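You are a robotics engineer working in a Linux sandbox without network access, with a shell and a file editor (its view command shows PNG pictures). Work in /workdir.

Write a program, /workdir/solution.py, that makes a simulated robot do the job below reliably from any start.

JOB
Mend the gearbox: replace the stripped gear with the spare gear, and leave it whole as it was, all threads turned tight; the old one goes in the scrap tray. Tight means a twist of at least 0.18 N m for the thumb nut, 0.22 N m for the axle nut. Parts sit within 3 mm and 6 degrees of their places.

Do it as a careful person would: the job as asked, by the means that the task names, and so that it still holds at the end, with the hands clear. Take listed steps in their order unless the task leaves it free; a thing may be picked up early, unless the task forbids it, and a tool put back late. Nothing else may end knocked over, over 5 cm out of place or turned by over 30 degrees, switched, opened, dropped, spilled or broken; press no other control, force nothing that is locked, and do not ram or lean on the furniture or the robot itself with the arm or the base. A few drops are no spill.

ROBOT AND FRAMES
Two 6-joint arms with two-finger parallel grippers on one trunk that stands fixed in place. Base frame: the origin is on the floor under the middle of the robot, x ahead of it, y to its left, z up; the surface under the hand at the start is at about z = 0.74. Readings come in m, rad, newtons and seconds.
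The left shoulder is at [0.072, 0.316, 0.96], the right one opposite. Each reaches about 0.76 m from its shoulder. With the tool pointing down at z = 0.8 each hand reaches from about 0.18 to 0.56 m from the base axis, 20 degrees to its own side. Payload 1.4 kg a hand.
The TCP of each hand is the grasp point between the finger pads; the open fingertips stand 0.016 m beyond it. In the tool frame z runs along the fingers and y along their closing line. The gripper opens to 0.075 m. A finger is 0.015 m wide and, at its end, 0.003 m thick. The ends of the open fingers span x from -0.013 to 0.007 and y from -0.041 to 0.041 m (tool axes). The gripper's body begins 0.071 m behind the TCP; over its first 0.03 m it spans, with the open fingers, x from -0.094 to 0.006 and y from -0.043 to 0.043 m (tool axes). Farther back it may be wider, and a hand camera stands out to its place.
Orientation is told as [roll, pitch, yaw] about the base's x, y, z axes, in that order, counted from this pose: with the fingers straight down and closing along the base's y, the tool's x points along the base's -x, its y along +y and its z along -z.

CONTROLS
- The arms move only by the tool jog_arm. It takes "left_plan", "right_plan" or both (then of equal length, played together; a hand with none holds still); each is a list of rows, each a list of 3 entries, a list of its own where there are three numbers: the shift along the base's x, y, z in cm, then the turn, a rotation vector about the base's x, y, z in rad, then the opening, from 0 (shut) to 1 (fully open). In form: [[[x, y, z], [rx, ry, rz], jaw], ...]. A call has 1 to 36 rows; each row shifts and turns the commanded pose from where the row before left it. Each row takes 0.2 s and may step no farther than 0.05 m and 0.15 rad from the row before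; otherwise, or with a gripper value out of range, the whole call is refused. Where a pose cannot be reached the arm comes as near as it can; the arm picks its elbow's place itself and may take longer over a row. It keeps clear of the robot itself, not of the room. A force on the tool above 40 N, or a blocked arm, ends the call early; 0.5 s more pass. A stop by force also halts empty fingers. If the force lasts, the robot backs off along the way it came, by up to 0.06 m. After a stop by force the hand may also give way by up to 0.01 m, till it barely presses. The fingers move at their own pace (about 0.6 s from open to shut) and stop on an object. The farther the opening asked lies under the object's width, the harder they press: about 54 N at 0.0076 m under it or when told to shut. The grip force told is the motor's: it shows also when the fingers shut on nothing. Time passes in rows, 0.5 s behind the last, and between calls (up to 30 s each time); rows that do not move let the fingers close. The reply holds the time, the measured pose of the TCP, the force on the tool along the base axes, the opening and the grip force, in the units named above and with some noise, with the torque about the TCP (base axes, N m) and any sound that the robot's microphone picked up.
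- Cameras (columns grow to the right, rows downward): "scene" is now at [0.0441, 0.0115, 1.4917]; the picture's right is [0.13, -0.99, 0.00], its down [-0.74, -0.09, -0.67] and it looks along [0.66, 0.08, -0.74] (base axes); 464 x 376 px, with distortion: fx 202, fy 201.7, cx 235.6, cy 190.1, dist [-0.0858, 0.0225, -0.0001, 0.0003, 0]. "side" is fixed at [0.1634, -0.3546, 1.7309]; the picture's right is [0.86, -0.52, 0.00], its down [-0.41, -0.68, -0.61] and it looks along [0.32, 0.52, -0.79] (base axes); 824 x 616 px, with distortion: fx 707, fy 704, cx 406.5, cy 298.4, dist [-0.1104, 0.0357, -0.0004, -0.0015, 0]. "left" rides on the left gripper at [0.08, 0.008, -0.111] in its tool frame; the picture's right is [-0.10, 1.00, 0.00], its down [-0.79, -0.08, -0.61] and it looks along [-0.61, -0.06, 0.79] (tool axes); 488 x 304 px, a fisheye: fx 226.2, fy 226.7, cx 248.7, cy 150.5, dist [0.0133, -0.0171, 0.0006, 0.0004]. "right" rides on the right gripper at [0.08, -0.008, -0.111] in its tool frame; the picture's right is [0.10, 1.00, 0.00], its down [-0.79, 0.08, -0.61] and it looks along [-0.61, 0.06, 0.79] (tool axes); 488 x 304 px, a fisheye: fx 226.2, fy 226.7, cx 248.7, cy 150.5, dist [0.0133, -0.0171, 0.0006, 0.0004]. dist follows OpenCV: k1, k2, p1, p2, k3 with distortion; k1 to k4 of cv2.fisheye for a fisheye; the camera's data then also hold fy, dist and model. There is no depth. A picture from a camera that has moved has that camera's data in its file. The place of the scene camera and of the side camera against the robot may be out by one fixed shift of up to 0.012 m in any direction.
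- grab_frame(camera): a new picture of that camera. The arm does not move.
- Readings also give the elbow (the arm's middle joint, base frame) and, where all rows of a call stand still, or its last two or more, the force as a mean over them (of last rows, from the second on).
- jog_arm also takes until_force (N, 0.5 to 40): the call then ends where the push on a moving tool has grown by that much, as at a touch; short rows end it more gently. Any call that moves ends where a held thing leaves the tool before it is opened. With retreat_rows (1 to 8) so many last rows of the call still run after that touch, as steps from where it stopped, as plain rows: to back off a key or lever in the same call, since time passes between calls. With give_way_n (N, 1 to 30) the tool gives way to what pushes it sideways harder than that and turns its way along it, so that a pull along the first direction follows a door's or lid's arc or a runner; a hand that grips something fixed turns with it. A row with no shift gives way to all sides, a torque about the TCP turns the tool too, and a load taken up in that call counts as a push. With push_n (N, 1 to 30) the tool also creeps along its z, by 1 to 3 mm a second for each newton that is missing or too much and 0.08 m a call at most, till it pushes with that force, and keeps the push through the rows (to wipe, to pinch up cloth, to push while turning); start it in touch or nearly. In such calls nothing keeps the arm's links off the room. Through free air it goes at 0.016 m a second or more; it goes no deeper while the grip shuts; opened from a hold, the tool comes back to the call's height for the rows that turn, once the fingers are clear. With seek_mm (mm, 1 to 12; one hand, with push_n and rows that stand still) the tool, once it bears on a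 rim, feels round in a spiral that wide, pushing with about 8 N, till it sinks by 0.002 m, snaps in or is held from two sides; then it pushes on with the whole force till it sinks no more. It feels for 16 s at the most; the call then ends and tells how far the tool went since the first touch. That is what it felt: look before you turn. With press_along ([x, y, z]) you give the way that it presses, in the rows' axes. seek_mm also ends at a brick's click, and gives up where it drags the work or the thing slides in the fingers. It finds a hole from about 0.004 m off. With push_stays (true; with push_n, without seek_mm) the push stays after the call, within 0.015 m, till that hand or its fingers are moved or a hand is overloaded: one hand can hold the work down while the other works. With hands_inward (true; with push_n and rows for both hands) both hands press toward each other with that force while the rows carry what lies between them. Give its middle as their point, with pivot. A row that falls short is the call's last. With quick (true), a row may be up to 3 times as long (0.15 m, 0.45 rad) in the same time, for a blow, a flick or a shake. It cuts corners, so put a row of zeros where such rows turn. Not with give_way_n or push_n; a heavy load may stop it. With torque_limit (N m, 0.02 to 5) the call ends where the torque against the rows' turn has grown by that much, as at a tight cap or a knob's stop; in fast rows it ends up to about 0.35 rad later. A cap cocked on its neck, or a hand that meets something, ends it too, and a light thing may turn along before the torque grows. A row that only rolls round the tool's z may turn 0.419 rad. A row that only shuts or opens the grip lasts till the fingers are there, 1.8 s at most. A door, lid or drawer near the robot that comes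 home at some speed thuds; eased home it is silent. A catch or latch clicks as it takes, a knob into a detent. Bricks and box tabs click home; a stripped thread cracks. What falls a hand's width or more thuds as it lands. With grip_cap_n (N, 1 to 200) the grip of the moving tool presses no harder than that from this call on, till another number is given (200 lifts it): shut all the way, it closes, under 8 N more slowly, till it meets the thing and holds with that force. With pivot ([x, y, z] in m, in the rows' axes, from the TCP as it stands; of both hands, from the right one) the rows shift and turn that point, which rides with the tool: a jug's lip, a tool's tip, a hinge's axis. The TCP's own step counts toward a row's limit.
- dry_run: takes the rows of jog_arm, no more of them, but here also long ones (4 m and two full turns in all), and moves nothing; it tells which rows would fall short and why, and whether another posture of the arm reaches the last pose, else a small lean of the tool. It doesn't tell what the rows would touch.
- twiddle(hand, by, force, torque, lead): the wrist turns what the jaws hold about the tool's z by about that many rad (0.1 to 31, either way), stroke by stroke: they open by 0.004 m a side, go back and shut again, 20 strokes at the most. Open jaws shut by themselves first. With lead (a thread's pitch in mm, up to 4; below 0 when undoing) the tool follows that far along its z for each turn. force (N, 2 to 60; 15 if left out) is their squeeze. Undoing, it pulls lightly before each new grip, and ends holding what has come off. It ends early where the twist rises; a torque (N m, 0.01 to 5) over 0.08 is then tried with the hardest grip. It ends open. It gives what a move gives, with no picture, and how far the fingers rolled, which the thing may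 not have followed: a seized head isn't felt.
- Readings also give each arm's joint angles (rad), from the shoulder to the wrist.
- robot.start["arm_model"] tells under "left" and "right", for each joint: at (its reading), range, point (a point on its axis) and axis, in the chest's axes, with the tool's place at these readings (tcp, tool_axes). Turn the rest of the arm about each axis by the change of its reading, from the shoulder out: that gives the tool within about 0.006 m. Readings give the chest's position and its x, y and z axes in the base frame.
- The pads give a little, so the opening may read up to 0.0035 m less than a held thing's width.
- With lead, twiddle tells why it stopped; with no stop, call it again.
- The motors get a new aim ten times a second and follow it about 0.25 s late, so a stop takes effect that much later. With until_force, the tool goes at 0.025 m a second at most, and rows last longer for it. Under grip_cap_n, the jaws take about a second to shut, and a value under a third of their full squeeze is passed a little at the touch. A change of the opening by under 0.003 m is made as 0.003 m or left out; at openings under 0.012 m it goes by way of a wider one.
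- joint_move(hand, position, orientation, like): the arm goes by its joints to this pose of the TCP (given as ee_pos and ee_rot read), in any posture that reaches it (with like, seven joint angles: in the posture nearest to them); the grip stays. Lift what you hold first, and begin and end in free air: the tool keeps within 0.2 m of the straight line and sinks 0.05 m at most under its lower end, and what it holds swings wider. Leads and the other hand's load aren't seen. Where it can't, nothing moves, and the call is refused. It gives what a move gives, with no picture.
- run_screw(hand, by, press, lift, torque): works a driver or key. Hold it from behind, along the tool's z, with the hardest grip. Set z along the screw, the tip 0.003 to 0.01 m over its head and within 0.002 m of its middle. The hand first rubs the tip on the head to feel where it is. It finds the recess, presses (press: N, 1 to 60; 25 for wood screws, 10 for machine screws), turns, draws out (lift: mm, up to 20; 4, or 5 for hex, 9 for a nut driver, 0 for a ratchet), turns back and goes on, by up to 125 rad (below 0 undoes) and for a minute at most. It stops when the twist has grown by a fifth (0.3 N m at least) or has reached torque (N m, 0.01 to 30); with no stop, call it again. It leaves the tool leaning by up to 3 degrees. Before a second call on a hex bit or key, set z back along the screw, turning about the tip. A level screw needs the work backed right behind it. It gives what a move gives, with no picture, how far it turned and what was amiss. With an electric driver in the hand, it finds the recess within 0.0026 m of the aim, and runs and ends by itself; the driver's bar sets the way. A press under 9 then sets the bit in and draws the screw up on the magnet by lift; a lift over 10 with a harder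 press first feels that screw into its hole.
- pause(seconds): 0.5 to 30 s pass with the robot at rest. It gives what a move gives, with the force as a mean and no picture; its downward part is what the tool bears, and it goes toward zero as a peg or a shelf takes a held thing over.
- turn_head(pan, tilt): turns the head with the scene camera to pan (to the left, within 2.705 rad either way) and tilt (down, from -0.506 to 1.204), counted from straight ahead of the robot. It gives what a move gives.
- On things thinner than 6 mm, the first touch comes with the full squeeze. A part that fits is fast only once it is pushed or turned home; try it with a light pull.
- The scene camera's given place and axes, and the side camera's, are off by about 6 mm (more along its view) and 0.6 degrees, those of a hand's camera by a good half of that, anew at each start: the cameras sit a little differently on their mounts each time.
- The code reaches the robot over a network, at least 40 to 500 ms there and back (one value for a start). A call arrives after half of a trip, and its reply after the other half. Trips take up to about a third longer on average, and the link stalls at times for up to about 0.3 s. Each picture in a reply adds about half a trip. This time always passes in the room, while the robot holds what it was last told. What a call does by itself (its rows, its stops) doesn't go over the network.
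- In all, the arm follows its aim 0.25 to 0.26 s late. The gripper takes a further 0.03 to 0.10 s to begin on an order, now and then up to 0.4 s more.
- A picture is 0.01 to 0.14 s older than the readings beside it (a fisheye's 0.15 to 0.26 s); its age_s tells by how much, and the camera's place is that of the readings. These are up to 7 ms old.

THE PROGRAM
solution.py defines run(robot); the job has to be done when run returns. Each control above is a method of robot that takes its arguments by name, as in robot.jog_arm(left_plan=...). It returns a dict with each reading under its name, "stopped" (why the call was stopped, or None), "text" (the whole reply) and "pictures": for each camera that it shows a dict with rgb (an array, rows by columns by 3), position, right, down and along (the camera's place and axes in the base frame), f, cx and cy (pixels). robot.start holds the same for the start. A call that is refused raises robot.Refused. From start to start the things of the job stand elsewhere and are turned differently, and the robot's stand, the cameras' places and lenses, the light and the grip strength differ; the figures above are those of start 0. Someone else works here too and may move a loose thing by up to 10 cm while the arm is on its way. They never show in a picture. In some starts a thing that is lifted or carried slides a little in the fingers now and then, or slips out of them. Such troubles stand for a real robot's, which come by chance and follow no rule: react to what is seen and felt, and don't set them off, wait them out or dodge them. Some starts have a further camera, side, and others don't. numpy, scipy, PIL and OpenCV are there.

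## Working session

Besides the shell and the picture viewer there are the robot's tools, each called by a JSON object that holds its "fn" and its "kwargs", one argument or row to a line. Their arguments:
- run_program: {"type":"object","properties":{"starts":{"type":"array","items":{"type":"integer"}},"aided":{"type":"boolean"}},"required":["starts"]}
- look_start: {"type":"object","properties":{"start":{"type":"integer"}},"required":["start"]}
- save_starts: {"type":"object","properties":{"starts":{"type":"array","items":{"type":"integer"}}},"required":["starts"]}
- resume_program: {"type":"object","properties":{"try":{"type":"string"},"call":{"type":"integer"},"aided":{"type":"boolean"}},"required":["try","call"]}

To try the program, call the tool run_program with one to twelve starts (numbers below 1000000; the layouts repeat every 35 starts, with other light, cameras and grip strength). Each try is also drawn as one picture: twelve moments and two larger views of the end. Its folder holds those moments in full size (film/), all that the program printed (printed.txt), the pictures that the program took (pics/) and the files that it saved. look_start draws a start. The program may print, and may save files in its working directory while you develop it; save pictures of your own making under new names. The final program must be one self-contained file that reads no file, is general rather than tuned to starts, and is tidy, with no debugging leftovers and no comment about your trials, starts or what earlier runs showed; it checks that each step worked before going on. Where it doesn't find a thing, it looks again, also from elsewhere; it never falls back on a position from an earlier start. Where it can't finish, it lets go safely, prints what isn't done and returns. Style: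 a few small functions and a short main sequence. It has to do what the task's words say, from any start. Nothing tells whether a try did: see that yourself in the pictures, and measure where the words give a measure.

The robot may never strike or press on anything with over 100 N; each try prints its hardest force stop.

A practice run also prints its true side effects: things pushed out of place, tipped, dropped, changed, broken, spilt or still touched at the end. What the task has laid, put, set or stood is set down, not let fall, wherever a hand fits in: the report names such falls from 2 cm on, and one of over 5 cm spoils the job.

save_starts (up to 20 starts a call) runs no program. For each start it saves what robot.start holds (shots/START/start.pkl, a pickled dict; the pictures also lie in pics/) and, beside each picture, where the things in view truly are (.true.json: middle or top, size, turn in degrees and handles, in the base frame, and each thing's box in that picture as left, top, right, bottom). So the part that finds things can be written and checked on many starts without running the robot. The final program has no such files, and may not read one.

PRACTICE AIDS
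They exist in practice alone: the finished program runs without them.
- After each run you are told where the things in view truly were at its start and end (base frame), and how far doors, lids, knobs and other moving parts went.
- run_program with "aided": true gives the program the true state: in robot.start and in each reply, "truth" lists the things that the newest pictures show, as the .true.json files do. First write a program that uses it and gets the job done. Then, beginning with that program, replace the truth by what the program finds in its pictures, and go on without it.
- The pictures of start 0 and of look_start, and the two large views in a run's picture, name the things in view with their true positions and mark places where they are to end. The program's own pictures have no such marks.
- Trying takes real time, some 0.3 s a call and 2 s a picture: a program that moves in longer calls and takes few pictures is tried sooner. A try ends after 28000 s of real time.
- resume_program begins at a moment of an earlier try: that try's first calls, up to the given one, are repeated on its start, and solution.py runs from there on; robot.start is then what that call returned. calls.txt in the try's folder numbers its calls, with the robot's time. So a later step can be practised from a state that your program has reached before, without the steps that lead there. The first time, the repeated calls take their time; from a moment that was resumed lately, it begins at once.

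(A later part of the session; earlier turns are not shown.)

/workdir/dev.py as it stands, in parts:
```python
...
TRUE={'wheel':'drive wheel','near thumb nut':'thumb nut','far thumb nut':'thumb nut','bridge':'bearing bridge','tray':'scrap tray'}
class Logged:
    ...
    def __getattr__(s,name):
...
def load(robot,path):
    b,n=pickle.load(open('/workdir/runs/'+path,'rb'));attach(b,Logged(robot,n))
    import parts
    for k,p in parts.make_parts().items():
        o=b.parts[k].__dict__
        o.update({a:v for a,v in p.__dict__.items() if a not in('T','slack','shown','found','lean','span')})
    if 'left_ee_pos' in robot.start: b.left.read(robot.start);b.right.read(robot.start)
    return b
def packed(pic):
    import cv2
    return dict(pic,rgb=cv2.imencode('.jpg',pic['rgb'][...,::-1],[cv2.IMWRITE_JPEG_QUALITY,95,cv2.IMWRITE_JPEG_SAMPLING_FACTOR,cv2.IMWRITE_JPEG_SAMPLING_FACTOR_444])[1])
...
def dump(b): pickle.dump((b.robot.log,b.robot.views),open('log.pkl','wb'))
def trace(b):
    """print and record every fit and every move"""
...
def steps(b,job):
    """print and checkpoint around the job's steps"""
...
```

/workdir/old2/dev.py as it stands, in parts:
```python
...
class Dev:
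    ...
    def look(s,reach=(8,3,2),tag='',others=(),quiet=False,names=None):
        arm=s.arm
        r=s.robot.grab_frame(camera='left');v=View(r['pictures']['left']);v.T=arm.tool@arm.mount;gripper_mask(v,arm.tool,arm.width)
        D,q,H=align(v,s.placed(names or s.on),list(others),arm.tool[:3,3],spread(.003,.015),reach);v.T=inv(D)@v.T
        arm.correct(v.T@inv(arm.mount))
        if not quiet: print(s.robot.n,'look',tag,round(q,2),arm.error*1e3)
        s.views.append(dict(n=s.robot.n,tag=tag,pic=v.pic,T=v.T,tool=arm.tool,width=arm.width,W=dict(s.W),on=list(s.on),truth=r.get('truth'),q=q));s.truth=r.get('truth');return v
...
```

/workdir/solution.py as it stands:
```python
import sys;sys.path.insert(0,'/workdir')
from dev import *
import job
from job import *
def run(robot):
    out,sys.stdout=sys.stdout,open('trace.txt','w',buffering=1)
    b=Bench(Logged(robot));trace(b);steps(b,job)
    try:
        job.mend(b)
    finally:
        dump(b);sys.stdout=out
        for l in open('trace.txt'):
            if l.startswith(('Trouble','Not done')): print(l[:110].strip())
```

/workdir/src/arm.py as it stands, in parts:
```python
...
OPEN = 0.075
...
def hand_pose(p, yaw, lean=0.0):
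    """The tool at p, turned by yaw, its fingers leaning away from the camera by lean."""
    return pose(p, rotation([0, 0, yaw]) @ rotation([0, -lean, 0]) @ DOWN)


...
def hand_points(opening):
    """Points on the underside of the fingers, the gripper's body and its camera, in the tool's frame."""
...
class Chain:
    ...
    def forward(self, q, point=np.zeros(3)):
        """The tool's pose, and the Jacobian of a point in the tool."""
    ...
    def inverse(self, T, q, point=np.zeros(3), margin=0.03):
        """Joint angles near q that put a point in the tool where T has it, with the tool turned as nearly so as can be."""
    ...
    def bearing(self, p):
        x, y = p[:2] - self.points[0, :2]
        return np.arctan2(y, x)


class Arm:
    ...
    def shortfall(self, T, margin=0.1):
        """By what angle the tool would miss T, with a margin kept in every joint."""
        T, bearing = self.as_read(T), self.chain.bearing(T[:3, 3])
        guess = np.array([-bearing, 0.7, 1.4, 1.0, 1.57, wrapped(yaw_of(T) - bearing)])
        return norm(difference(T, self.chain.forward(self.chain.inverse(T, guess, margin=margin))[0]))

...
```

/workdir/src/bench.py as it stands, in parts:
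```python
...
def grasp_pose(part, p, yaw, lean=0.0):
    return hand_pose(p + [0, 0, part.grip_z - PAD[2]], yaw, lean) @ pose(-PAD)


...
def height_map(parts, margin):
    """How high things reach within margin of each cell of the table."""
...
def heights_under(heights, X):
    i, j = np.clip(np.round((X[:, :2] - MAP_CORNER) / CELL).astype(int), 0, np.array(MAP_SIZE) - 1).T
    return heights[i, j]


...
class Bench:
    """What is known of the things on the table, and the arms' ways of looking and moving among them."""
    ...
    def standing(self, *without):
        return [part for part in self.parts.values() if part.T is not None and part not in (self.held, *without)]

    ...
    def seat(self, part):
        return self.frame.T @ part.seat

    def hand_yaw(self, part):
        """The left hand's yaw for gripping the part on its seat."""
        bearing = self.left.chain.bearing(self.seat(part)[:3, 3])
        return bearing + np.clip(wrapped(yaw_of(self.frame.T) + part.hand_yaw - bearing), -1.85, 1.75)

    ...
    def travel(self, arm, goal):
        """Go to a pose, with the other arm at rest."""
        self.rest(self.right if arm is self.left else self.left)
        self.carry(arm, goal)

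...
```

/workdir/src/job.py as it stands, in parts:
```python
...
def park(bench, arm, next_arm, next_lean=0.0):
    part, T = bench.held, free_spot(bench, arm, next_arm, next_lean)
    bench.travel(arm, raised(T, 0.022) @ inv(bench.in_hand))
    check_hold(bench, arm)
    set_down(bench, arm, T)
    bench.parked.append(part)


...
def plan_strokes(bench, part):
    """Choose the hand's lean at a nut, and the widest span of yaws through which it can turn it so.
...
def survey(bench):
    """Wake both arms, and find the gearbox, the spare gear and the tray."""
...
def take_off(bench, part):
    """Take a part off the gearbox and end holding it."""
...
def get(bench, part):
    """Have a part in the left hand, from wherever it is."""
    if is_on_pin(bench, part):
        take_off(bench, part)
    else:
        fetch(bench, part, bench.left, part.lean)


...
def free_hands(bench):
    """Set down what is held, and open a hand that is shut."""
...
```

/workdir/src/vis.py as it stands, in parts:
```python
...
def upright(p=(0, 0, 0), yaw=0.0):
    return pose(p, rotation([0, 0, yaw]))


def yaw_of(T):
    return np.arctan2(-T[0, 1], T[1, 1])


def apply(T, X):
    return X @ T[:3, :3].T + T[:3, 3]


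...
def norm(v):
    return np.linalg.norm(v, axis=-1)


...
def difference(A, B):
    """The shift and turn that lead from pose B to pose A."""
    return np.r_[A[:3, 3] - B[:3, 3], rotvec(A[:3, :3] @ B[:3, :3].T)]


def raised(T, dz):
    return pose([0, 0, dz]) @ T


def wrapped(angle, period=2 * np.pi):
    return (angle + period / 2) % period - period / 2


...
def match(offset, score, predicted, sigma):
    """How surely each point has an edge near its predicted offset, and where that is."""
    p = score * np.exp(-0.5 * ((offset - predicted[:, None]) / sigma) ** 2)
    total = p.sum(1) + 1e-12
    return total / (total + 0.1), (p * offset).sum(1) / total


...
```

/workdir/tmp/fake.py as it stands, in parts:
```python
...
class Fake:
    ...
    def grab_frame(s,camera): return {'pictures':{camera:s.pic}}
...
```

View /workdir/tmp/a.png

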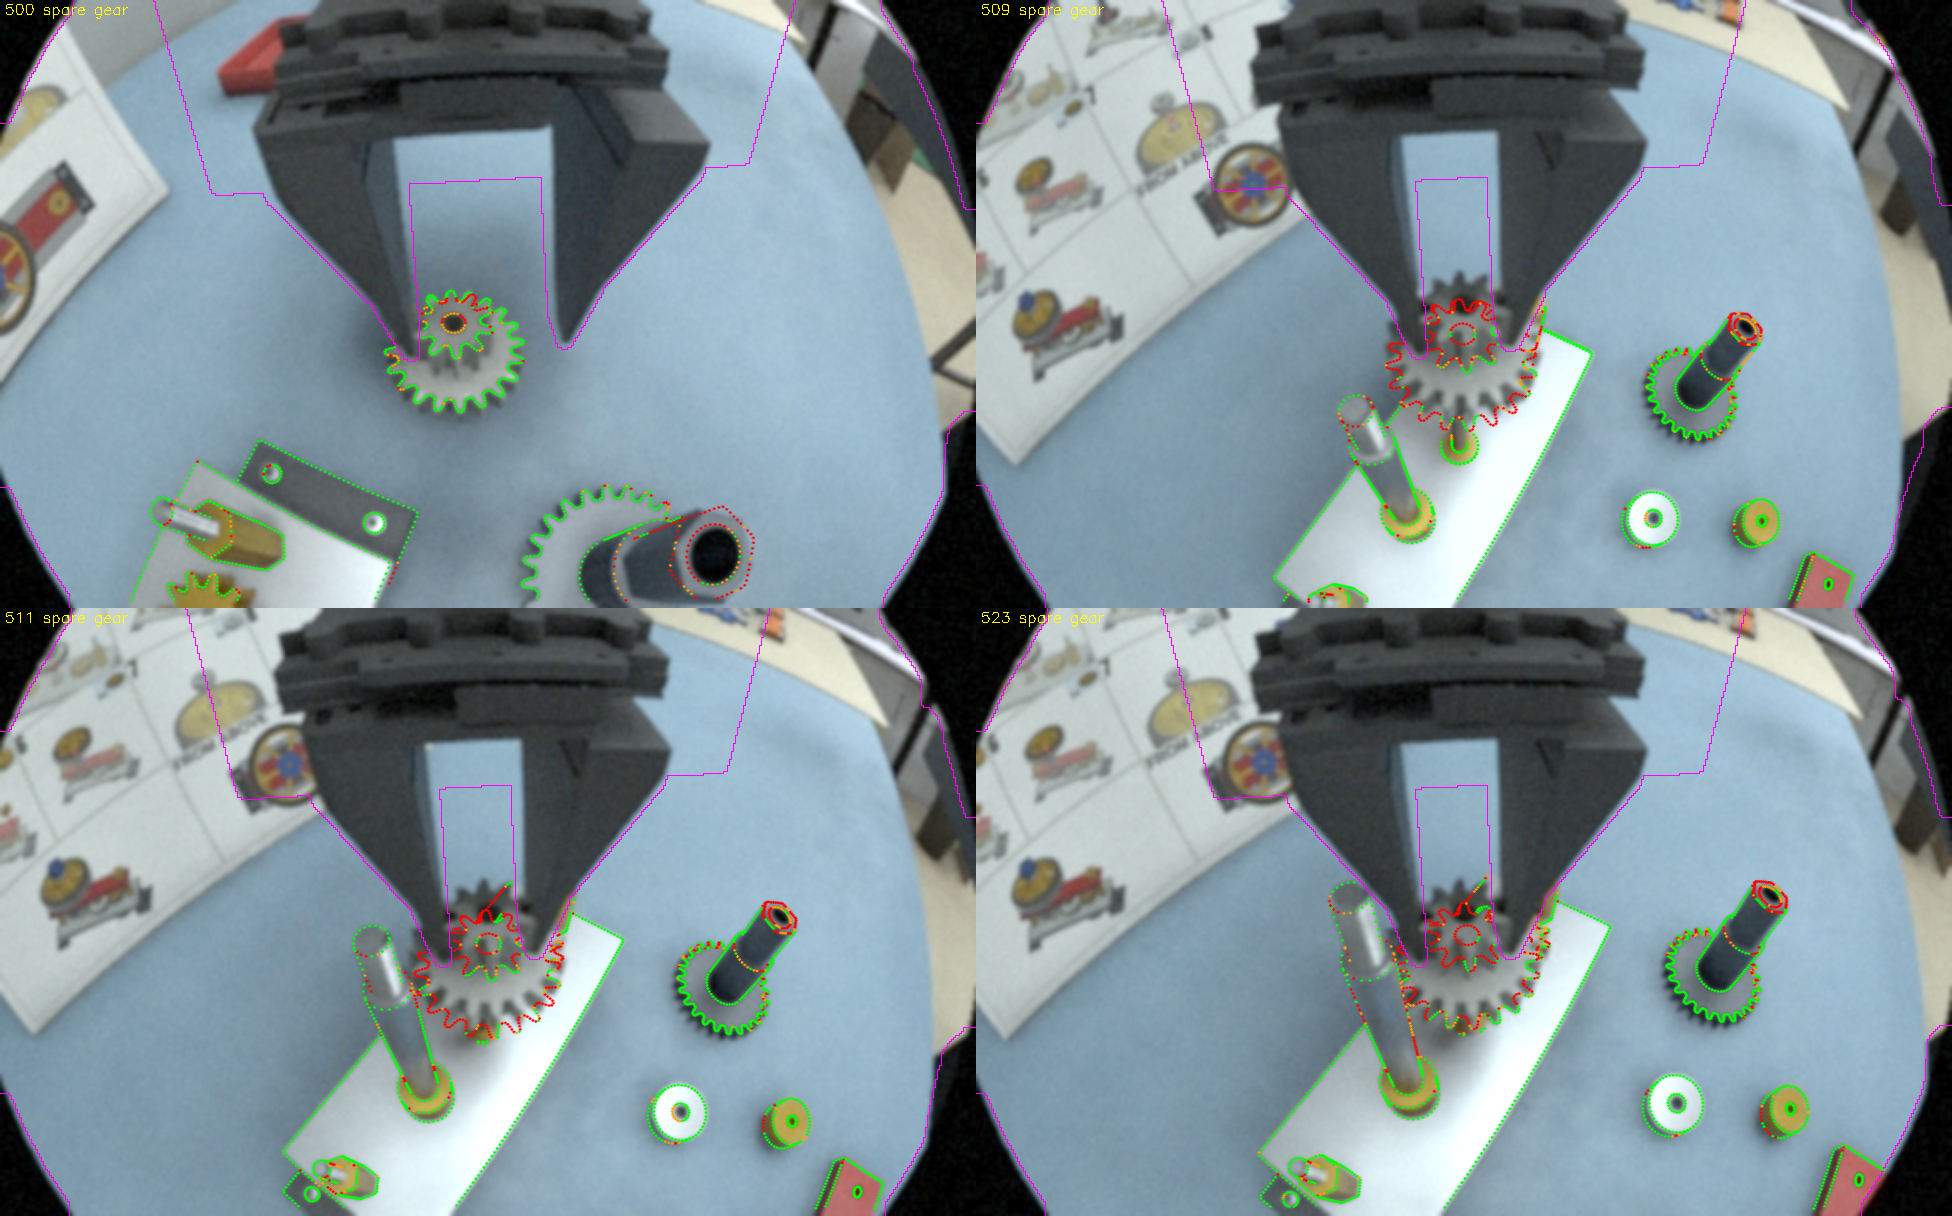

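```bash
cd /workdir && cat > tmp/miss_elbow.py <<'E'
import sys,pickle,glob,re
import numpy as np
np.set_printoptions(precision=1,suppress=True,linewidth=200)
D=[];G=[]
for d in sorted(glob.glob('/workdir/runs/029*')+glob.glob('/workdir/runs/028*')):
    log,_=pickle.load(open(d+'/log.pkl','rb'));log={e[0]:e for e in map(pickle.loads,log)}
    import os
    f=d+'/trace.txt' if os.path.exists(d+'/trace.txt') else d+'/printed.txt'
    for l in open(f):
        m=re.match(r'(\d+) t\d+  move (.).* miss \[(.*?)\] F \[(.*?)\]',l)
        if m and int(m[1]) in log:
            side='left' if m[2]=='l' else 'right';r=log[int(m[1])][3];F=np.array(m[4].split(),float)
            if side+'_joint angles' in r and F[2]<4 and not r['stopped']: D.append((r[side+'_joint angles'][3],np.linalg.norm(np.array(m[3].split(),float))))
        m=re.match(r'(\d+) t\d+  grip 0 ',l)
        if m:
            n=int(m[1]);r=log[n][3];p=[log[k][3] for k in range(n-3,n) if 'left_ee_pos' in log[k][3]][-1]
            G.append((r['left_joint angles'][3],1e3*np.linalg.norm(np.array(r['left_ee_pos'])-p['left_ee_pos'])))
for name,A in(('move',np.array(D)),('grip',np.array(G))):
    print(name)
    for a,b in zip([0,.45,.55,.65,.75,.85,1,1.3,1.8],[.45,.55,.65,.75,.85,1,1.3,1.8,3]):
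        s=A[(A[:,0]>=a)&(A[:,0]<b),1]
        if len(s): print(a,b,len(s),np.percentile(s,[50,90,99,100]))
log,views=pickle.load(open('/workdir/runs/029_start44/log.pkl','rb'))
print([t for t in views[-1]['truth'] if t['name'] in('spacer','axle nut')])
E
python3 tmp/miss_elbow.py; cat tmp/tplan.py
```

```text
move
0 0.45 90 [ 6.8 21.3 31.3 46.2]
0.45 0.55 37 [ 4.5 12.1 22.8 25.7]
0.55 0.65 28 [ 2.5  8.  20.8 21.6]
0.65 0.75 54 [ 3.3  9.2 16.5 19.9]
0.75 0.85 118 [2.2 5.1 7.7 8.4]
0.85 1 275 [ 2.   4.8  9.8 10.4]
1 1.3 800 [ 1.9  3.9  7.7 41.6]
1.3 1.8 929 [ 1.8  3.6  7.5 30.4]
1.8 3 600 [ 2.4  4.  38.7 42.5]
grip
0.45 0.55 1 [12.5 12.5 12.5 12.5]
0.75 0.85 4 [0.6 0.9 1.  1. ]
0.85 1 9 [0.6 1.4 1.5 1.5]
1 1.3 50 [0.9 1.5 1.9 1.9]
1.3 1.8 92 [0.7 1.6 2.1 2.3]
1.8 3 53 [0.4 1.8 3.7 4.2]
[{'name': 'spacer', 'centre': [0.46, 0.14, 0.744], 'size': [0.029, 0.029, 0.009], 'yaw': 69.0, 'tilt': 0, 'foot_top_z': [0.74, 0.749]}, {'name': 'axle nut', 'centre': [0.38, 0.186, 0.749], 'size': [0.037, 0.039, 0.019], 'yaw': -51.0, 'tilt': 0, 'foot_top_z': [0.74, 0.759]}]
import sys;sys.path.insert(0,'/workdir/src')
from job import *
import pickle,json,glob,time
class Rb: pass
def things(s):
    T={}
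    for f in glob.glob(f'/workdir/shots/{s}/pics/*.true.json'):
        for t in json.load(open(f))['things']:
            T.setdefault(t['name'],t)
    return T
ims=[]
for s in (list(map(int,sys.argv[1:])) or range(35)):
    r=Rb();r.start=pickle.load(open(f'/workdir/shots/{s}/start.pkl','rb'));b=Bench(r);P=b.parts;T=things(s)
    c=lambda t:t.get('centre',t.get('top'))
    b.frame.T=upright([*c(T['drive wheel'])[:2],.74])
    for p in P.values(): p.T=b.seat(p)
    if 'spare gear' in T: P['spare gear'].T=upright([*c(T['spare gear'])[:2],.74])
    else: P['spare gear'].T=None
    P['tray'].T=upright([*c(T['scrap tray'])[:2],.74],np.radians(T['scrap tray']['yaw']))
    t0=time.time();out=[]
    def hold(p,arm,yaw,lean=0):
        tool=grasp_pose(p,p.T[:3,3],yaw,lean);arm.reading=tool;b.held=p;b.holder=arm;b.in_hand=inv(tool)@p.T;arm.point=b.in_hand[:3,3].copy()
    def drop(arm,T): b.held.T=T;b.held=None;arm.point=np.zeros(3)
    D=lambda a:int(round(np.degrees(a)))
    try:
        for n in('axle nut','spacer','wheel','near thumb nut','far thumb nut','bridge','output gear'):
            p=P[n];p.pitch and plan_strokes(b,p);p.pitch and out.append('%d:%d..%d'%tuple(map(D,(p.lean,*p.span))));hold(p,b.left,p.span[1] if p.pitch else b.hand_yaw(p),p.lean);drop(b.left,free_spot(b,b.left,b.left,p.lean))
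        p=P['stripped gear'];hold(p,b.left,b.hand_yaw(p))
        arm,yaw,lean=way_into_tray(b,p,raised(P['tray'].T,.004));out.append(f'tray {arm.side} {D(yaw)} lean {D(lean)}')
        if arm is not b.left or lean: drop(b.left,free_spot(b,b.left,arm,lean));out.append(str(p.T[:2,3].round(2)))
        im=height_map(b.standing(),0);b.held=None;p.T=raised(P['tray'].T,.004)
        for n in('spare gear','output gear','bridge','far thumb nut','near thumb nut','wheel','spacer','axle nut'):
            p=P[n];g=choose_grasp(b,p,b.left,p.lean)
            if g is None: out.append(n+' NO GRASP');continue
            if not g[3]:
                out.append(f'{n} relay {g[0].side} {D(g[1])} lean {D(g[2])}');hold(p,g[0],g[1],g[2]);drop(g[0],free_spot(b,g[0],b.left,0));out.append(str(p.T[:2,3].round(2)))
            p.T=b.seat(p)
        im=np.clip((im-.74)*2500+50*(im>.741),0,255).astype(np.uint8)[90:380,170:700][::-1,::-1].copy();cv2.putText(im,str(s),(5,20),0,.7,255,2);ims.append(np.pad(im,1,constant_values=128))
    except Failed as e:
        out.append('FAILED '+str(e));im=height_map(b.standing(),0);im=np.clip((im-.74)*2500+50*(im>.741),0,255).astype(np.uint8)[90:380,170:700][::-1,::-1].copy();ims.append(np.pad(im,1,constant_values=128));print({k:p.T[:2,3].round(2) for k,p in P.items()})
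    print(s,b.frame.T[:2,3],'%.0fs'%(time.time()-t0),*out,flush=True)
while len(ims)%4: ims.append(ims[0]*0)
cv2.imwrite('/workdir/tmp/a.png',cv2.resize(np.vstack([np.hstack(ims[i:i+4]) for i in range(0,len(ims),4)]),None,fx=.6,fy=.6,interpolation=cv2.INTER_AREA))
```

```bash
cd /workdir/tmp && cat > elbows.py <<'E'
from fake import *
for xy in((.457,.25),(.457,.4),(.507,.15),(.507,.25),(.507,.35)):
    b=Bench(Fake());b.frame.T=upright([*xy,.74]);print(xy)
    for p in b.parts.values(): p.T=b.seat(p)
    def el(T):
        c=b.left.chain;be=c.bearing(T[:3,3]);q=c.inverse(T,np.array([-be,.7,1.4,1.,1.57,wrapped(yaw_of(T)-be)]),margin=0.0)
        return '%.2f/%.2f%s'%(q[2],q[3],'!' if norm(difference(T,c.forward(q)[0]))>.005 else '')
    for n in('stripped gear','output gear','bridge','wheel','spacer','axle nut','near thumb nut','far thumb nut'):
        p=b.parts[n];o=[]
        if p.pitch:
            plan_strokes(b,p);o=[np.degrees([p.lean,*p.span])]+[el(grasp_pose(p,p.T[:3,3],y,p.lean)) for y in np.linspace(*p.span,5)]
        else:
            for lean in(0,.175):
                T=grasp_pose(p,p.T[:3,3],b.hand_yaw(p),lean);o+=[el(T),el(raised(T,p.clear-p.seat[2,3]+.016)),'|']
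        print('  ',n,round(np.degrees(b.hand_yaw(p))),*o)
E
python3 elbows.py
```

```text
(0.457, 0.25)
   stripped gear -54 1.41/0.93 1.31/1.10 | 1.63/0.71 1.53/0.89 |
   output gear 90 1.65/0.90 1.32/1.33 | 1.62/0.94 1.28/1.37 |
   bridge -90 1.55/0.91 1.29/1.27 | 1.61/0.85 1.35/1.22 |
   wheel -90 1.49/1.07 1.26/1.34 | 1.53/1.05 1.29/1.32 |
   spacer 90 1.52/1.10 1.41/1.23 | 1.49/1.14 1.38/1.27 |
   axle nut 0 [  10. -115.  105.] 1.46/1.21 1.46/1.05 1.46/0.98 1.46/1.06 1.46/1.22
   near thumb nut 0 [  10. -100.   90.] 1.44/0.96 1.44/0.84 1.44/0.83 1.44/0.92 1.44/1.06
   far thumb nut 0 [ 10.  40. 110.] 1.64/0.78 1.64/0.82 1.64/0.87 1.64/0.92 1.64/0.97
(0.457, 0.4)
   stripped gear -54 1.53/0.87 1.44/1.05 | 1.66/0.74 1.57/0.93 |
   output gear 90 1.50/0.96 1.14/1.39 | 1.57/0.89 1.22/1.33 |
   bridge -90 1.66/0.86 1.41/1.23 | 1.63/0.91 1.37/1.28 |
   wheel -90 1.53/1.06 1.31/1.33 | 1.47/1.13 1.23/1.40 |
   spacer 90 1.36/1.16 1.25/1.29 | 1.43/1.10 1.32/1.23 |
   axle nut 0 [ 10. -95. 115.] 1.40/1.23 1.40/1.08 1.41/1.00 1.40/1.06 1.40/1.21
   near thumb nut 0 [  10. -100.  100.] 1.64/0.94 1.64/0.80 1.64/0.74 1.64/0.81 1.64/0.95
   far thumb nut 0 [ 10.  40. 115.] 1.48/0.82 1.48/0.84 1.48/0.88 1.48/0.93 1.48/0.99
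(0.507, 0.15)
   stripped gear -54 0.50/1.36 0.30/1.54! | 1.05/0.95 0.90/1.14 |
   output gear 82 1.19/1.09 0.76/1.54! | 1.13/1.16 0.76/1.54! |
   bridge -90 0.86/1.22 0.54/1.54! | 1.05/1.07 0.59/1.51 |
   wheel -90 0.84/1.35 0.63/1.54! | 1.00/1.23 0.64/1.54! |
   spacer 82 1.02/1.30 0.87/1.44 | 0.94/1.37 0.77/1.53 |
   axle nut 0 [  10. -115.   80.] 0.90/1.40 0.90/1.26 0.91/1.21 0.90/1.27 0.90/1.40
   near thumb nut 0 [  15. -100.   50.] 0.66/1.26 0.83/1.05 0.87/0.99 0.79/1.10 0.57/1.36
   far thumb nut 0 [ 10.  40. 100.] 1.23/0.98 1.23/1.02 1.23/1.06 1.23/1.11 1.23/1.15
(0.507, 0.25)
   stripped gear -54 1.02/1.11 0.88/1.29 | 1.30/0.85 1.19/1.03 |
   output gear 90 1.33/1.03 0.93/1.48 | 1.30/1.07 0.87/1.53 |
   bridge -90 1.22/1.05 0.88/1.43 | 1.29/1.00 0.97/1.37 |
   wheel -90 1.15/1.21 0.84/1.51 | 1.19/1.18 0.89/1.47 |
   spacer 90 1.18/1.23 1.05/1.37 | 1.14/1.27 1.01/1.41 |
   axle nut 0 [  10. -115.  105.] 1.11/1.35 1.11/1.19 1.11/1.12 1.11/1.19 1.11/1.35
   near thumb nut 0 [  10. -100.   90.] 1.09/1.12 1.09/1.00 1.09/0.98 1.09/1.07 1.09/1.21
   far thumb nut 0 [ 10.  40. 110.] 1.32/0.91 1.32/0.95 1.32/1.00 1.32/1.05 1.32/1.11
(0.507, 0.35)
   stripped gear -54 1.17/1.04 1.05/1.21 | 1.37/0.85 1.26/1.03 |
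   output gear 90 1.26/1.06 0.82/1.52 | 1.30/1.03 0.87/1.49 |
   bridge -90 1.35/1.00 1.05/1.36 | 1.34/1.01 1.03/1.38 |
   wheel -90 1.22/1.18 0.94/1.47 | 1.19/1.22 0.89/1.51 |
   spacer 90 1.10/1.26 0.96/1.40 | 1.15/1.23 1.01/1.37 |
   axle nut 0 [  10. -105.  115.] 1.11/1.35 1.11/1.19 1.11/1.12 1.11/1.19 1.11/1.35
   near thumb nut 0 [  10. -100.  100.] 1.29/1.07 1.29/0.93 1.29/0.89 1.29/0.97 1.29/1.11
   far thumb nut 0 [ 10.  40. 115.] 1.24/0.93 1.24/0.96 1.24/1.01 1.24/1.06 1.24/1.12
```

```bash
cd /workdir && cp -r src attic/src_029 && cat > tmp/harness_drop.py <<'E'
import sys;sys.path.insert(0,'/workdir')
from dev import *
import job
from job import *
class Dropper(Logged):
    at=None
    def jog_arm(s,**k):
        if s.at is not None and 'left_plan' in k:
            rows=[list(r) for r in k['left_plan']];left=0
            for r in rows:
                if s.at is not None:
                    s.at-=np.hypot(*r[0][:2])/100
                    if s.at<0: s.at=None;left=4
                if left: r[2]=s.open;left-=1
            k['left_plan']=rows
        return Logged.__getattr__(s,'jog_arm')(**k)
def true_of(b,part,taken):
    c=[t for t in (b.robot.truth or []) if t['name']==TRUE.get(part.name,part.name)]
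    if 'thumb' in part.name: c=[t for t in c if all(norm(np.array(t['centre'][:2])-p[:2])>.008 for p in taken)]
    return c[0] if c else None
def run(robot):
    out,sys.stdout=sys.stdout,open('trace.txt','w',buffering=1)
    b=Bench(Dropper(robot));trace(b);steps(b,job);rng=np.random.default_rng(int(abs(robot.start['left_ee_pos'][0])*1e6));res=[];scenes=[]
    try:
        job.survey(b);arm=b.left
        for n in('axle nut','spacer','wheel','near thumb nut','far thumb nut','bridge','output gear','stripped gear'):
            p=b.parts[n];taken=[q.T[:3,3] for q in b.parts.values() if 'thumb' in q.name and q is not p and q.T is not None]
            try:
                job.take_off(b,p);at=rng.uniform(.005,.11)
                if n in('wheel','bridge') and rng.random()<.5: job.park(b,arm,arm);continue
                b.robot.at,b.robot.open=at,p.opening/OPEN
                try: job.park(b,arm,arm,p.lean)
                except Slipped: pass
                b.robot.at=None
                if p.T is not None: continue
                arm.opening=OPEN;n0=b.robot.n;t=None
                for x,y,z,yaw,lean in((-.04,-.04,.2,0,.15),(.03,-.08,.22,1.5,.15),(-.12,-.15,.22,-.5,.15),(-.17,-.03,.13,0,.3),(-.15,.05,.22,.8,.15)):
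                    b.travel(arm,hand_pose(b.frame.T[:3,3]+[x,y,z],yaw,lean));b.look(arm);t=true_of(b,p,taken) or t
                b.robot.grab_frame(camera='scene');scenes.append((b.robot.n,packed(b.robot.pic)));t=true_of(b,p,taken) or t
                if t:
                    c=np.array(t['centre']);H=height_map(b.standing(),.008)
                    if arm.shortfall(hand_pose(c+[0,0,.07],arm.chain.bearing(c),.35))<.02 and c[0]>.22:
                        for off,lean in((0,.35),(1.3,0)):
                            T=hand_pose([*c[:2],t['foot_top_z'][1]+.045],arm.chain.bearing(c)+off,lean);X=apply(T,hand_points(OPEN))
                            b.travel(arm,raised(T,max(0,(heights_under(H,X)-X[:,2]).max()+.015)));b.look(arm)
                    p.T=upright([*c[:2],t['foot_top_z'][0]])
                res.append(dict(name=n,at=at,first=n0,last=b.robot.n,truth=t,axle=b.frame.T[:3,3]))
                print('Drop',n,'%.0f'%(at*1e3),t and (((np.array(t['centre'])-b.frame.T[:3,3])*1e3).round().tolist(),t['tilt']))
            except (Failed,robot.Refused) as e:
                print('Trouble',n,e);b.robot.at=None
                try: job.free_hands(b)
                except Failed: break
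    finally:
        dump(b);pickle.dump((res,scenes),open('drops.pkl','wb'));sys.stdout=out
        for l in open('trace.txt'):
            if l.startswith(('Trouble','Drop')): print(l[:110].strip())
E
cp tmp/harness_drop.py solution.py
```

```text
(no output)
```

{"fn": "run_program", "kwargs": {
  "starts": [36,37,38,40,42,43,45,46,48,51,53,55],
  "aided": true
}}

```text
start 36: the program ran to its end; ended at 429 s after 176 calls; force stops 0; side effects: drive wheel is still touched; picture: runs/030_start36/film.png
truly, at the start (base frame, m): spare gear middle [0.388, 0.234, 0.754], turned -78.0 degrees; output gear middle [0.457, 0.35, 0.827], turned -90.0 degrees; drive wheel middle [0.457, 0.35, 0.854], turned -90.0 degrees; bearing bridge middle [0.457, 0.317, 0.809], turned -90.0 degrees; spacer middle [0.457, 0.35, 0.877], turned -90.0 degrees; thumb nut middle [0.457, 0.398, 0.821], turned -90.0 degrees; thumb nut middle [0.457, 0.237, 0.821], turned -90.0 degrees; axle nut middle [0.457, 0.35, 0.891], turned -90.0 degrees; stripped gear middle [0.457, 0.307, 0.786], turned -90.0 degrees; scrap tray top [0.618, -0.167, 0.744], turned -106.0 degrees; scrap tray middle [0.618, -0.167, 0.754], turned -106.0 degrees
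truly, at the end (base frame, m): 
Drop axle nut 98 ([-4.0, 1.0, 180.0], 1)
Drop spacer 109 ([-0.0, 1.0, 137.0], 0)
Trouble wheel something is in the way of the wheel

start 37: the program ran to its end; ended at 1128 s after 474 calls; force stops 0; side effects: none; picture: runs/030_start37/film.png
truly, at the start (base frame, m): spare gear middle [0.601, 0.185, 0.754], turned -179.0 degrees; output gear middle [0.457, 0.35, 0.827], turned -90.0 degrees; drive wheel middle [0.457, 0.35, 0.854], turned -90.0 degrees; bearing bridge middle [0.457, 0.317, 0.809], turned -90.0 degrees; spacer middle [0.457, 0.35, 0.877], turned -90.0 degrees; thumb nut middle [0.457, 0.237, 0.821], turned -90.0 degrees; axle nut middle [0.457, 0.35, 0.891], turned -90.0 degrees; stripped gear middle [0.457, 0.307, 0.786], turned -90.0 degrees; scrap tray top [0.584, -0.185, 0.744], turned -65.0 degrees; scrap tray middle [0.584, -0.185, 0.754], turned -65.0 degrees
truly, at the end (base frame, m): 
Drop axle nut 83 ([-58.0, 14.0, 9.0], 180)
Drop spacer 72 ([1.0, 1.0, 175.0], 0)
Drop near thumb nut 8 ([-0.0, -112.0, 81.0], 0)
Drop far thumb nut 71 None
Drop bridge 9 ([-0.0, -32.0, 69.0], 0)
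Trouble output gear the fingers missed the output gear
Trouble stripped gear something is in the way of the fingers

start 38: the program ran to its end; ended at 745 s after 290 calls; force stops 0; side effects: none; picture: runs/030_start38/film.png
truly, at the start (base frame, m): spare gear middle [0.459, 0.18, 0.754], turned -82.0 degrees; output gear middle [0.457, 0.4, 0.827], turned -90.0 degrees; drive wheel middle [0.457, 0.4, 0.854], turned -90.0 degrees; bearing bridge middle [0.457, 0.367, 0.809], turned -90.0 degrees; spacer middle [0.457, 0.4, 0.877], turned -90.0 degrees; thumb nut middle [0.457, 0.287, 0.821], turned -90.0 degrees; axle nut middle [0.457, 0.4, 0.891], turned -90.0 degrees; stripped gear middle [0.457, 0.357, 0.786], turned -90.0 degrees; scrap tray top [0.589, -0.101, 0.744], turned -124.0 degrees; scrap tray middle [0.589, -0.101, 0.754], turned -124.0 degrees
truly, at the end (base frame, m): spare gear middle [0.459, 0.18, 0.754], turned -82.0 degrees; output gear middle [0.457, 0.4, 0.827], turned -94.0 degrees; drive wheel middle [0.457, 0.401, 0.854], turned -94.0 degrees; bearing bridge middle [0.457, 0.368, 0.809], turned -90.0 degrees; spacer middle [0.457, 0.4, 0.877], turned -91.0 degrees; thumb nut middle [0.457, 0.448, 0.821], turned -90.0 degrees; thumb nut middle [0.253, 0.287, 0.747], turned 123.0 degrees; axle nut middle [0.421, 0.403, 0.867], turned -62.0 degrees; stripped gear middle [0.457, 0.357, 0.786], turned -87.0 degrees; scrap tray top [0.589, -0.101, 0.744], turned -124.0 degrees; leaflet middle [0.777, 0.316, 0.873], turned -84.0 degrees; scrap tray middle [0.589, -0.101, 0.754], turned -124.0 degrees
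Drop axle nut 52 ([-39.0, 13.0, 129.0], 15)
Drop spacer 6 ([-1.0, 1.0, 137.0], 0)
Trouble wheel something is in the way of the fingers
Drop near thumb nut 36 ([-205.0, -112.0, 7.0], 0)
Trouble far thumb nut something is in the way of the fingers
Trouble bridge something is in the way of the fingers
Trouble output gear something is in the way of the fingers
Trouble stripped gear something is in the way of the fingers

start 40: the program ran to its end; ended at 1171 s after 488 calls; force stops 0; side effects: drive spacer on the floor; picture: runs/030_start40/film.png
truly, at the start (base frame, m): spare gear middle [0.443, 0.128, 0.754], turned -30.0 degrees; output gear middle [0.457, 0.35, 0.827], turned -90.0 degrees; drive wheel middle [0.457, 0.35, 0.854], turned -90.0 degrees; bearing bridge middle [0.457, 0.317, 0.809], turned -90.0 degrees; spacer middle [0.457, 0.35, 0.877], turned -90.0 degrees; thumb nut middle [0.457, 0.398, 0.821], turned -90.0 degrees; thumb nut middle [0.457, 0.237, 0.821], turned -90.0 degrees; axle nut middle [0.457, 0.35, 0.891], turned -90.0 degrees; stripped gear middle [0.457, 0.307, 0.786], turned -90.0 degrees; scrap tray top [0.598, -0.053, 0.744], turned -88.0 degrees; scrap tray middle [0.598, -0.053, 0.754], turned -88.0 degrees
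truly, at the end (base frame, m): 
Drop axle nut 104 ([-1.0, -0.0, 184.0], 1)
Drop spacer 61 ([0.0, -0.0, 137.0], 0)
Drop near thumb nut 88 ([0.0, -113.0, 81.0], 0)
Drop far thumb nut 35 ([0.0, 48.0, 81.0], 0)
Drop bridge 28 ([0.0, -33.0, 69.0], 0)
Trouble output gear something is in the way of the fingers
Trouble stripped gear something is in the way of the fingers

start 42: the program ran to its end; ended at 866 s after 296 calls; force stops 0; side effects: none; picture: runs/030_start42/film.png
truly, at the start (base frame, m): spare gear middle [0.474, 0.105, 0.754], turned 133.0 degrees; output gear middle [0.457, 0.35, 0.827], turned -90.0 degrees; drive wheel middle [0.457, 0.35, 0.854], turned -90.0 degrees; bearing bridge middle [0.457, 0.317, 0.809], turned -90.0 degrees; spacer middle [0.457, 0.35, 0.877], turned -90.0 degrees; thumb nut middle [0.457, 0.398, 0.821], turned -90.0 degrees; thumb nut middle [0.457, 0.237, 0.821], turned -90.0 degrees; axle nut middle [0.457, 0.35, 0.891], turned -90.0 degrees; stripped gear middle [0.457, 0.307, 0.786], turned -90.0 degrees; scrap tray top [0.662, 0.099, 0.744], turned -69.0 degrees
truly, at the end (base frame, m): spare gear middle [0.474, 0.105, 0.754], turned 133.0 degrees; output gear middle [0.457, 0.35, 0.827], turned -93.0 degrees; drive wheel middle [0.457, 0.351, 0.854], turned -93.0 degrees; bearing bridge middle [0.457, 0.318, 0.809], turned -90.0 degrees; spacer middle [0.426, 0.35, 0.856], turned -111.0 degrees; thumb nut middle [0.457, 0.398, 0.821], turned -90.0 degrees; thumb nut middle [0.336, 0.236, 0.747], turned 143.0 degrees; axle nut middle [0.35, 0.365, 0.749], turned -62.0 degrees; stripped gear middle [0.457, 0.307, 0.786], turned -87.0 degrees; scrap tray top [0.662, 0.099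, 0.744], turned -69.0 degrees; scrap tray middle [0.662, 0.099, 0.754], turned -69.0 degrees; leaflet middle [0.849, 0.18, 0.873], turned -90.0 degrees
Drop axle nut 74 ([-107.0, 15.0, 9.0], 0)
Drop spacer 16 ([-32.0, -2.0, 117.0], 92)
Trouble wheel something is in the way of the fingers
Drop near thumb nut 43 ([-121.0, -114.0, 7.0], 0)
Trouble far thumb nut something is in the way of the fingers
Trouble bridge something is in the way of the fingers
Trouble output gear something is in the way of the fingers
Trouble stripped gear something is in the way of the fingers

start 43: the program ran to its end; ended at 1344 s after 518 calls; force stops 0; side effects: drive gear worn was dropped, not set down; picture: runs/030_start43/film.png
truly, at the start (base frame, m): spare gear middle [0.619, 0.119, 0.754], turned 88.0 degrees; output gear middle [0.507, 0.25, 0.827], turned -90.0 degrees; drive wheel middle [0.507, 0.25, 0.854], turned -90.0 degrees; bearing bridge middle [0.507, 0.217, 0.809], turned -90.0 degrees; spacer middle [0.507, 0.25, 0.877], turned -90.0 degrees; thumb nut middle [0.507, 0.298, 0.821], turned -90.0 degrees; thumb nut middle [0.507, 0.137, 0.821], turned -90.0 degrees; axle nut middle [0.507, 0.25, 0.891], turned -90.0 degrees; stripped gear middle [0.507, 0.207, 0.786], turned -90.0 degrees; scrap tray top [0.628, -0.15, 0.744], turned -106.0 degrees; scrap tray middle [0.628, -0.15, 0.754], turned -106.0 degrees
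truly, at the end (base frame, m): 
Drop axle nut 14 ([205.0, 6.0, 9.0], 180)
Drop spacer 45 ([-17.0, 27.0, 118.0], 93)
Trouble near thumb nut the left arm was stopped: out of reach
Drop far thumb nut 93 ([0.0, 46.0, 134.0], 1)
Drop output gear 51 ([0.0, -2.0, 87.0], 0)
Drop stripped gear 76 ([0.0, -45.0, 46.0], 0)

start 45: the program ran to its end; ended at 1348 s after 525 calls; force stops 0; side effects: drive gear worn was dropped, not set down; picture: runs/030_start45/film.png
truly, at the start (base frame, m): spare gear middle [0.532, 0.148, 0.754], turned -83.0 degrees; output gear middle [0.457, 0.35, 0.827], turned -90.0 degrees; drive wheel middle [0.457, 0.35, 0.854], turned -90.0 degrees; bearing bridge middle [0.457, 0.317, 0.809], turned -90.0 degrees; spacer middle [0.457, 0.35, 0.877], turned -90.0 degrees; thumb nut middle [0.457, 0.237, 0.821], turned -90.0 degrees; axle nut middle [0.457, 0.35, 0.891], turned -90.0 degrees; stripped gear middle [0.457, 0.307, 0.786], turned -90.0 degrees; scrap tray top [0.55, -0.09, 0.744], turned -61.0 degrees; scrap tray middle [0.55, -0.09, 0.754], turned -61.0 degrees
truly, at the end (base frame, m): spare gear middle [0.532, 0.148, 0.754], turned -83.0 degrees; output gear middle [0.349, 0.137, 0.762], turned -15.0 degrees; drive wheel middle [0.319, 0.339, 0.758], turned 67.0 degrees; bearing bridge middle [0.343, 0.403, 0.767], turned -31.0 degrees; spacer middle [0.355, 0.346, 0.767], turned -2.0 degrees; thumb nut middle [0.457, 0.44, 0.747], turned -64.0 degrees; thumb nut middle [0.561, 0.42, 0.754], turned -64.0 degrees; axle nut middle [0.381, 0.142, 0.749], turned -32.0 degrees; stripped gear middle [0.159, 0.113, 0.754], turned -76.0 degrees; scrap tray top [0.55, -0.09, 0.744], turned -61.0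 degrees; scrap tray middle [0.55, -0.09, 0.754], turned -61.0 degrees
Drop axle nut 10 ([-110.0, -219.0, 9.0], 0)
Drop spacer 53 ([-30.0, -21.0, 123.0], 11)
Drop near thumb nut 8 ([-0.0, -113.0, 87.0], 0)
Drop far thumb nut 61 ([-0.0, 90.0, 7.0], 0)
Drop bridge 106 ([-59.0, 39.0, 56.0], 63)
Drop output gear 92 ([-108.0, -213.0, 22.0], 108)
Drop stripped gear 28 ([-298.0, -237.0, 14.0], 0)

start 46: the program ran to its end; ended at 816 s after 282 calls; force stops 0; side effects: none; picture: runs/030_start46/film.png
truly, at the start (base frame, m): spare gear middle [0.403, 0.156, 0.754], turned -5.0 degrees; output gear middle [0.507, 0.25, 0.827], turned -90.0 degrees; drive wheel middle [0.507, 0.25, 0.854], turned -90.0 degrees; bearing bridge middle [0.507, 0.217, 0.809], turned -90.0 degrees; spacer middle [0.507, 0.25, 0.877], turned -90.0 degrees; thumb nut middle [0.507, 0.298, 0.821], turned -90.0 degrees; thumb nut middle [0.507, 0.137, 0.821], turned -90.0 degrees; axle nut middle [0.507, 0.25, 0.891], turned -90.0 degrees; stripped gear middle [0.507, 0.207, 0.786], turned -90.0 degrees; scrap tray top [0.603, -0.067, 0.744], turned -38.0 degrees; scrap tray middle [0.603, -0.067, 0.754], turned -38.0 degrees
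truly, at the end (base frame, m): spare gear middle [0.38, 0.153, 0.754], turned 2.0 degrees; output gear middle [0.507, 0.25, 0.827], turned -93.0 degrees; drive wheel middle [0.507, 0.251, 0.854], turned -93.0 degrees; bearing bridge middle [0.507, 0.218, 0.809], turned -90.0 degrees; spacer middle [0.507, 0.25, 0.877], turned -92.0 degrees; thumb nut middle [0.507, 0.298, 0.821], turned -90.0 degrees; thumb nut middle [0.451, 0.208, 0.754], turned -71.0 degrees; axle nut middle [0.477, 0.246, 0.872], turned -71.0 degrees; stripped gear middle [0.507, 0.207, 0.786], turned -87.0 degrees; scrap tray top [0.603, -0.067, 0.744], turned -38.0 degrees; scrap tray middle [0.603, -0.067, 0.754], turned -38.0 degrees; leaflet middle [0.893, 0.045, 0.873], turned -91.0 degrees
Drop axle nut 38 ([-30.0, 10.0, 132.0], 53)
Trouble spacer the spacer left the fingers
Trouble wheel something is in the way of the fingers
Drop near thumb nut 63 ([-56.0, -39.0, 14.0], 90)
Trouble far thumb nut something is in the way of the fingers
Trouble bridge something is in the way of the fingers
Trouble output gear something is in the way of the fingers
Trouble stripped gear something is in the way of the fingers

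start 48: the program ran to its end; ended at 1337 s after 547 calls; force stops 0; side effects: drive gear worn was dropped, not set down; picture: runs/030_start48/film.png
truly, at the start (base frame, m): spare gear middle [0.616, 0.068, 0.754], turned 104.0 degrees; output gear middle [0.507, 0.25, 0.827], turned -90.0 degrees; drive wheel middle [0.507, 0.25, 0.854], turned -90.0 degrees; bearing bridge middle [0.507, 0.217, 0.809], turned -90.0 degrees; spacer middle [0.507, 0.25, 0.877], turned -90.0 degrees; thumb nut middle [0.507, 0.298, 0.821], turned -90.0 degrees; thumb nut middle [0.507, 0.137, 0.821], turned -90.0 degrees; axle nut middle [0.507, 0.25, 0.891], turned -90.0 degrees; stripped gear middle [0.507, 0.207, 0.786], turned -90.0 degrees; scrap tray top [0.505, -0.188, 0.744], turned -108.0 degrees; scrap tray middle [0.505, -0.188, 0.754], turned -108.0 degrees
truly, at the end (base frame, m): 
Drop axle nut 27 ([-28.0, -162.0, 9.0], 0)
Drop spacer 82 ([-24.0, 29.0, 34.0], 0)
Drop wheel 33 ([-240.0, 160.0, 18.0], 180)
Drop near thumb nut 106 ([-123.0, -116.0, 7.0], 180)
Drop far thumb nut 98 ([-3.0, 49.0, 111.0], 1)
Drop output gear 32 ([0.0, 0.0, 87.0], 0)
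Drop stripped gear 45 ([0.0, -43.0, 46.0], 0)

start 51: the program ran to its end; ended at 766 s after 287 calls; force stops 0; side effects: none; picture: runs/030_start51/film.png
truly, at the start (base frame, m): spare gear middle [0.516, -0.016, 0.754], turned 25.0 degrees; output gear middle [0.507, 0.3, 0.827], turned -90.0 degrees; drive wheel middle [0.507, 0.3, 0.854], turned -90.0 degrees; bearing bridge middle [0.507, 0.267, 0.809], turned -90.0 degrees; spacer middle [0.507, 0.3, 0.877], turned -90.0 degrees; thumb nut middle [0.507, 0.187, 0.821], turned -90.0 degrees; axle nut middle [0.507, 0.3, 0.891], turned -90.0 degrees; stripped gear middle [0.507, 0.257, 0.786], turned -90.0 degrees; scrap tray top [0.539, -0.163, 0.744], turned -122.0 degrees; scrap tray middle [0.539, -0.163, 0.754], turned -122.0 degrees
truly, at the end (base frame, m): spare gear middle [0.516, -0.016, 0.754], turned 25.0 degrees; output gear middle [0.507, 0.3, 0.827], turned -92.0 degrees; drive wheel middle [0.507, 0.301, 0.854], turned -92.0 degrees; bearing bridge middle [0.507, 0.268, 0.809], turned -90.0 degrees; spacer middle [0.508, 0.3, 0.877], turned -90.0 degrees; thumb nut middle [0.507, 0.348, 0.821], turned -90.0 degrees; thumb nut middle [0.488, 0.188, 0.821], turned 71.0 degrees; axle nut middle [0.473, 0.306, 0.871], turned -12.0 degrees; stripped gear middle [0.507, 0.257, 0.786], turned -87.0 degrees; scrap tray top [0.539, -0.163, 0.744], turned -122.0 degrees; scrap tray middle [0.539, -0.163, 0.754], turned -122.0 degrees; leaflet middle [0.867, 0.086, 0.873], turned -99.0 degrees
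Drop axle nut 50 ([-36.0, 8.0, 131.0], 21)
Trouble spacer something is in the way of the fingers
Trouble wheel something is in the way of the fingers
Drop near thumb nut 39 ([-20.0, -107.0, 81.0], 0)
Trouble far thumb nut something is in the way of the fingers
Trouble bridge something is in the way of the fingers
Trouble output gear something is in the way of the fingers
Trouble stripped gear something is in the way of the fingers

start 53: the program ran to its end; ended at 1546 s after 582 calls; force stops 0; side effects: drive gear worn was dropped, not set down; picture: runs/030_start53/film.png
truly, at the start (base frame, m): spare gear middle [0.595, 0.124, 0.754], turned 154.0 degrees; output gear middle [0.507, 0.35, 0.827], turned -90.0 degrees; drive wheel middle [0.507, 0.35, 0.854], turned -90.0 degrees; bearing bridge middle [0.507, 0.317, 0.809], turned -90.0 degrees; spacer middle [0.507, 0.35, 0.877], turned -90.0 degrees; thumb nut middle [0.507, 0.398, 0.821], turned -90.0 degrees; thumb nut middle [0.507, 0.237, 0.821], turned -90.0 degrees; axle nut middle [0.507, 0.35, 0.891], turned -90.0 degrees; stripped gear middle [0.507, 0.307, 0.786], turned -90.0 degrees; scrap tray top [0.689, -0.165, 0.744], turned -105.0 degrees; scrap tray middle [0.689, -0.165, 0.754], turned -105.0 degrees
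truly, at the end (base frame, m): 
Drop axle nut 81 ([-47.0, -7.0, 129.0], 0)
Drop spacer 104 ([-80.0, 80.0, 4.0], 180)
Drop wheel 98 ([-0.0, -0.0, 189.0], 1)
Drop near thumb nut 69 ([-0.0, -113.0, 81.0], 0)
Drop far thumb nut 33 ([-0.0, 48.0, 81.0], 0)
Drop bridge 27 ([-0.0, -33.0, 69.0], 0)
Drop output gear 108 ([-0.0, -0.0, 87.0], 0)
Drop stripped gear 25 ([-0.0, -43.0, 46.0], 0)

start 55: the program ran to its end; ended at 1332 s after 537 calls; force stops 0; side effects: drive gear worn was dropped, not set down; picture: runs/030_start55/film.png
truly, at the start (base frame, m): spare gear middle [0.4, 0.271, 0.754], turned -35.0 degrees; output gear middle [0.507, 0.3, 0.827], turned -90.0 degrees; drive wheel middle [0.507, 0.3, 0.854], turned -90.0 degrees; bearing bridge middle [0.507, 0.267, 0.809], turned -90.0 degrees; spacer middle [0.507, 0.3, 0.877], turned -90.0 degrees; thumb nut middle [0.507, 0.187, 0.821], turned -90.0 degrees; axle nut middle [0.507, 0.3, 0.891], turned -90.0 degrees; stripped gear middle [0.507, 0.257, 0.786], turned -90.0 degrees; scrap tray top [0.652, -0.146, 0.744], turned -122.0 degrees; scrap tray middle [0.652, -0.146, 0.754], turned -122.0 degrees; leaflet middle [0.827, 0.182, 0.873], turned -83.0 degrees
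truly, at the end (base frame, m): spare gear middle [0.4, 0.271, 0.754], turned -35.0 degrees; output gear middle [0.424, 0.56, 0.779], turned 147.0 degrees; drive wheel middle [0.38, 0.401, 0.758], turned 17.0 degrees; bearing bridge middle [0.323, 0.222, 0.745], turned -75.0 degrees; spacer middle [0.39, 0.366, 0.762], turned 17.0 degrees; thumb nut middle [0.303, 0.299, 0.757], turned 10.0 degrees; thumb nut middle [0.394, 0.206, 0.747], turned 167.0 degrees; axle nut middle [0.355, 0.374, 0.772], turned 146.0 degrees; stripped gear middle [0.507, 0.257, 0.786], turned -90.0 degrees; scrap tray top [0.652, -0.146, 0.744], turned -122.0 degrees; leaflet middle [0.827, 0.182, 0.873], turned -83.0 degrees; scrap tray middle [0.652, -0.146, 0.754], turned -122.0 degrees
Drop axle nut 62 ([-18.0, 32.0, 128.0], 126)
Drop spacer 35 ([-33.0, -3.0, 123.0], 170)
Drop near thumb nut 19 ([-113.0, -93.0, 7.0], 0)
Drop far thumb nut 8 ([-0.0, 49.0, 87.0], 0)
Drop output gear 52 ([-83.0, 261.0, 39.0], 0)
Drop stripped gear 26 ([-0.0, -42.0, 46.0], 0)
```

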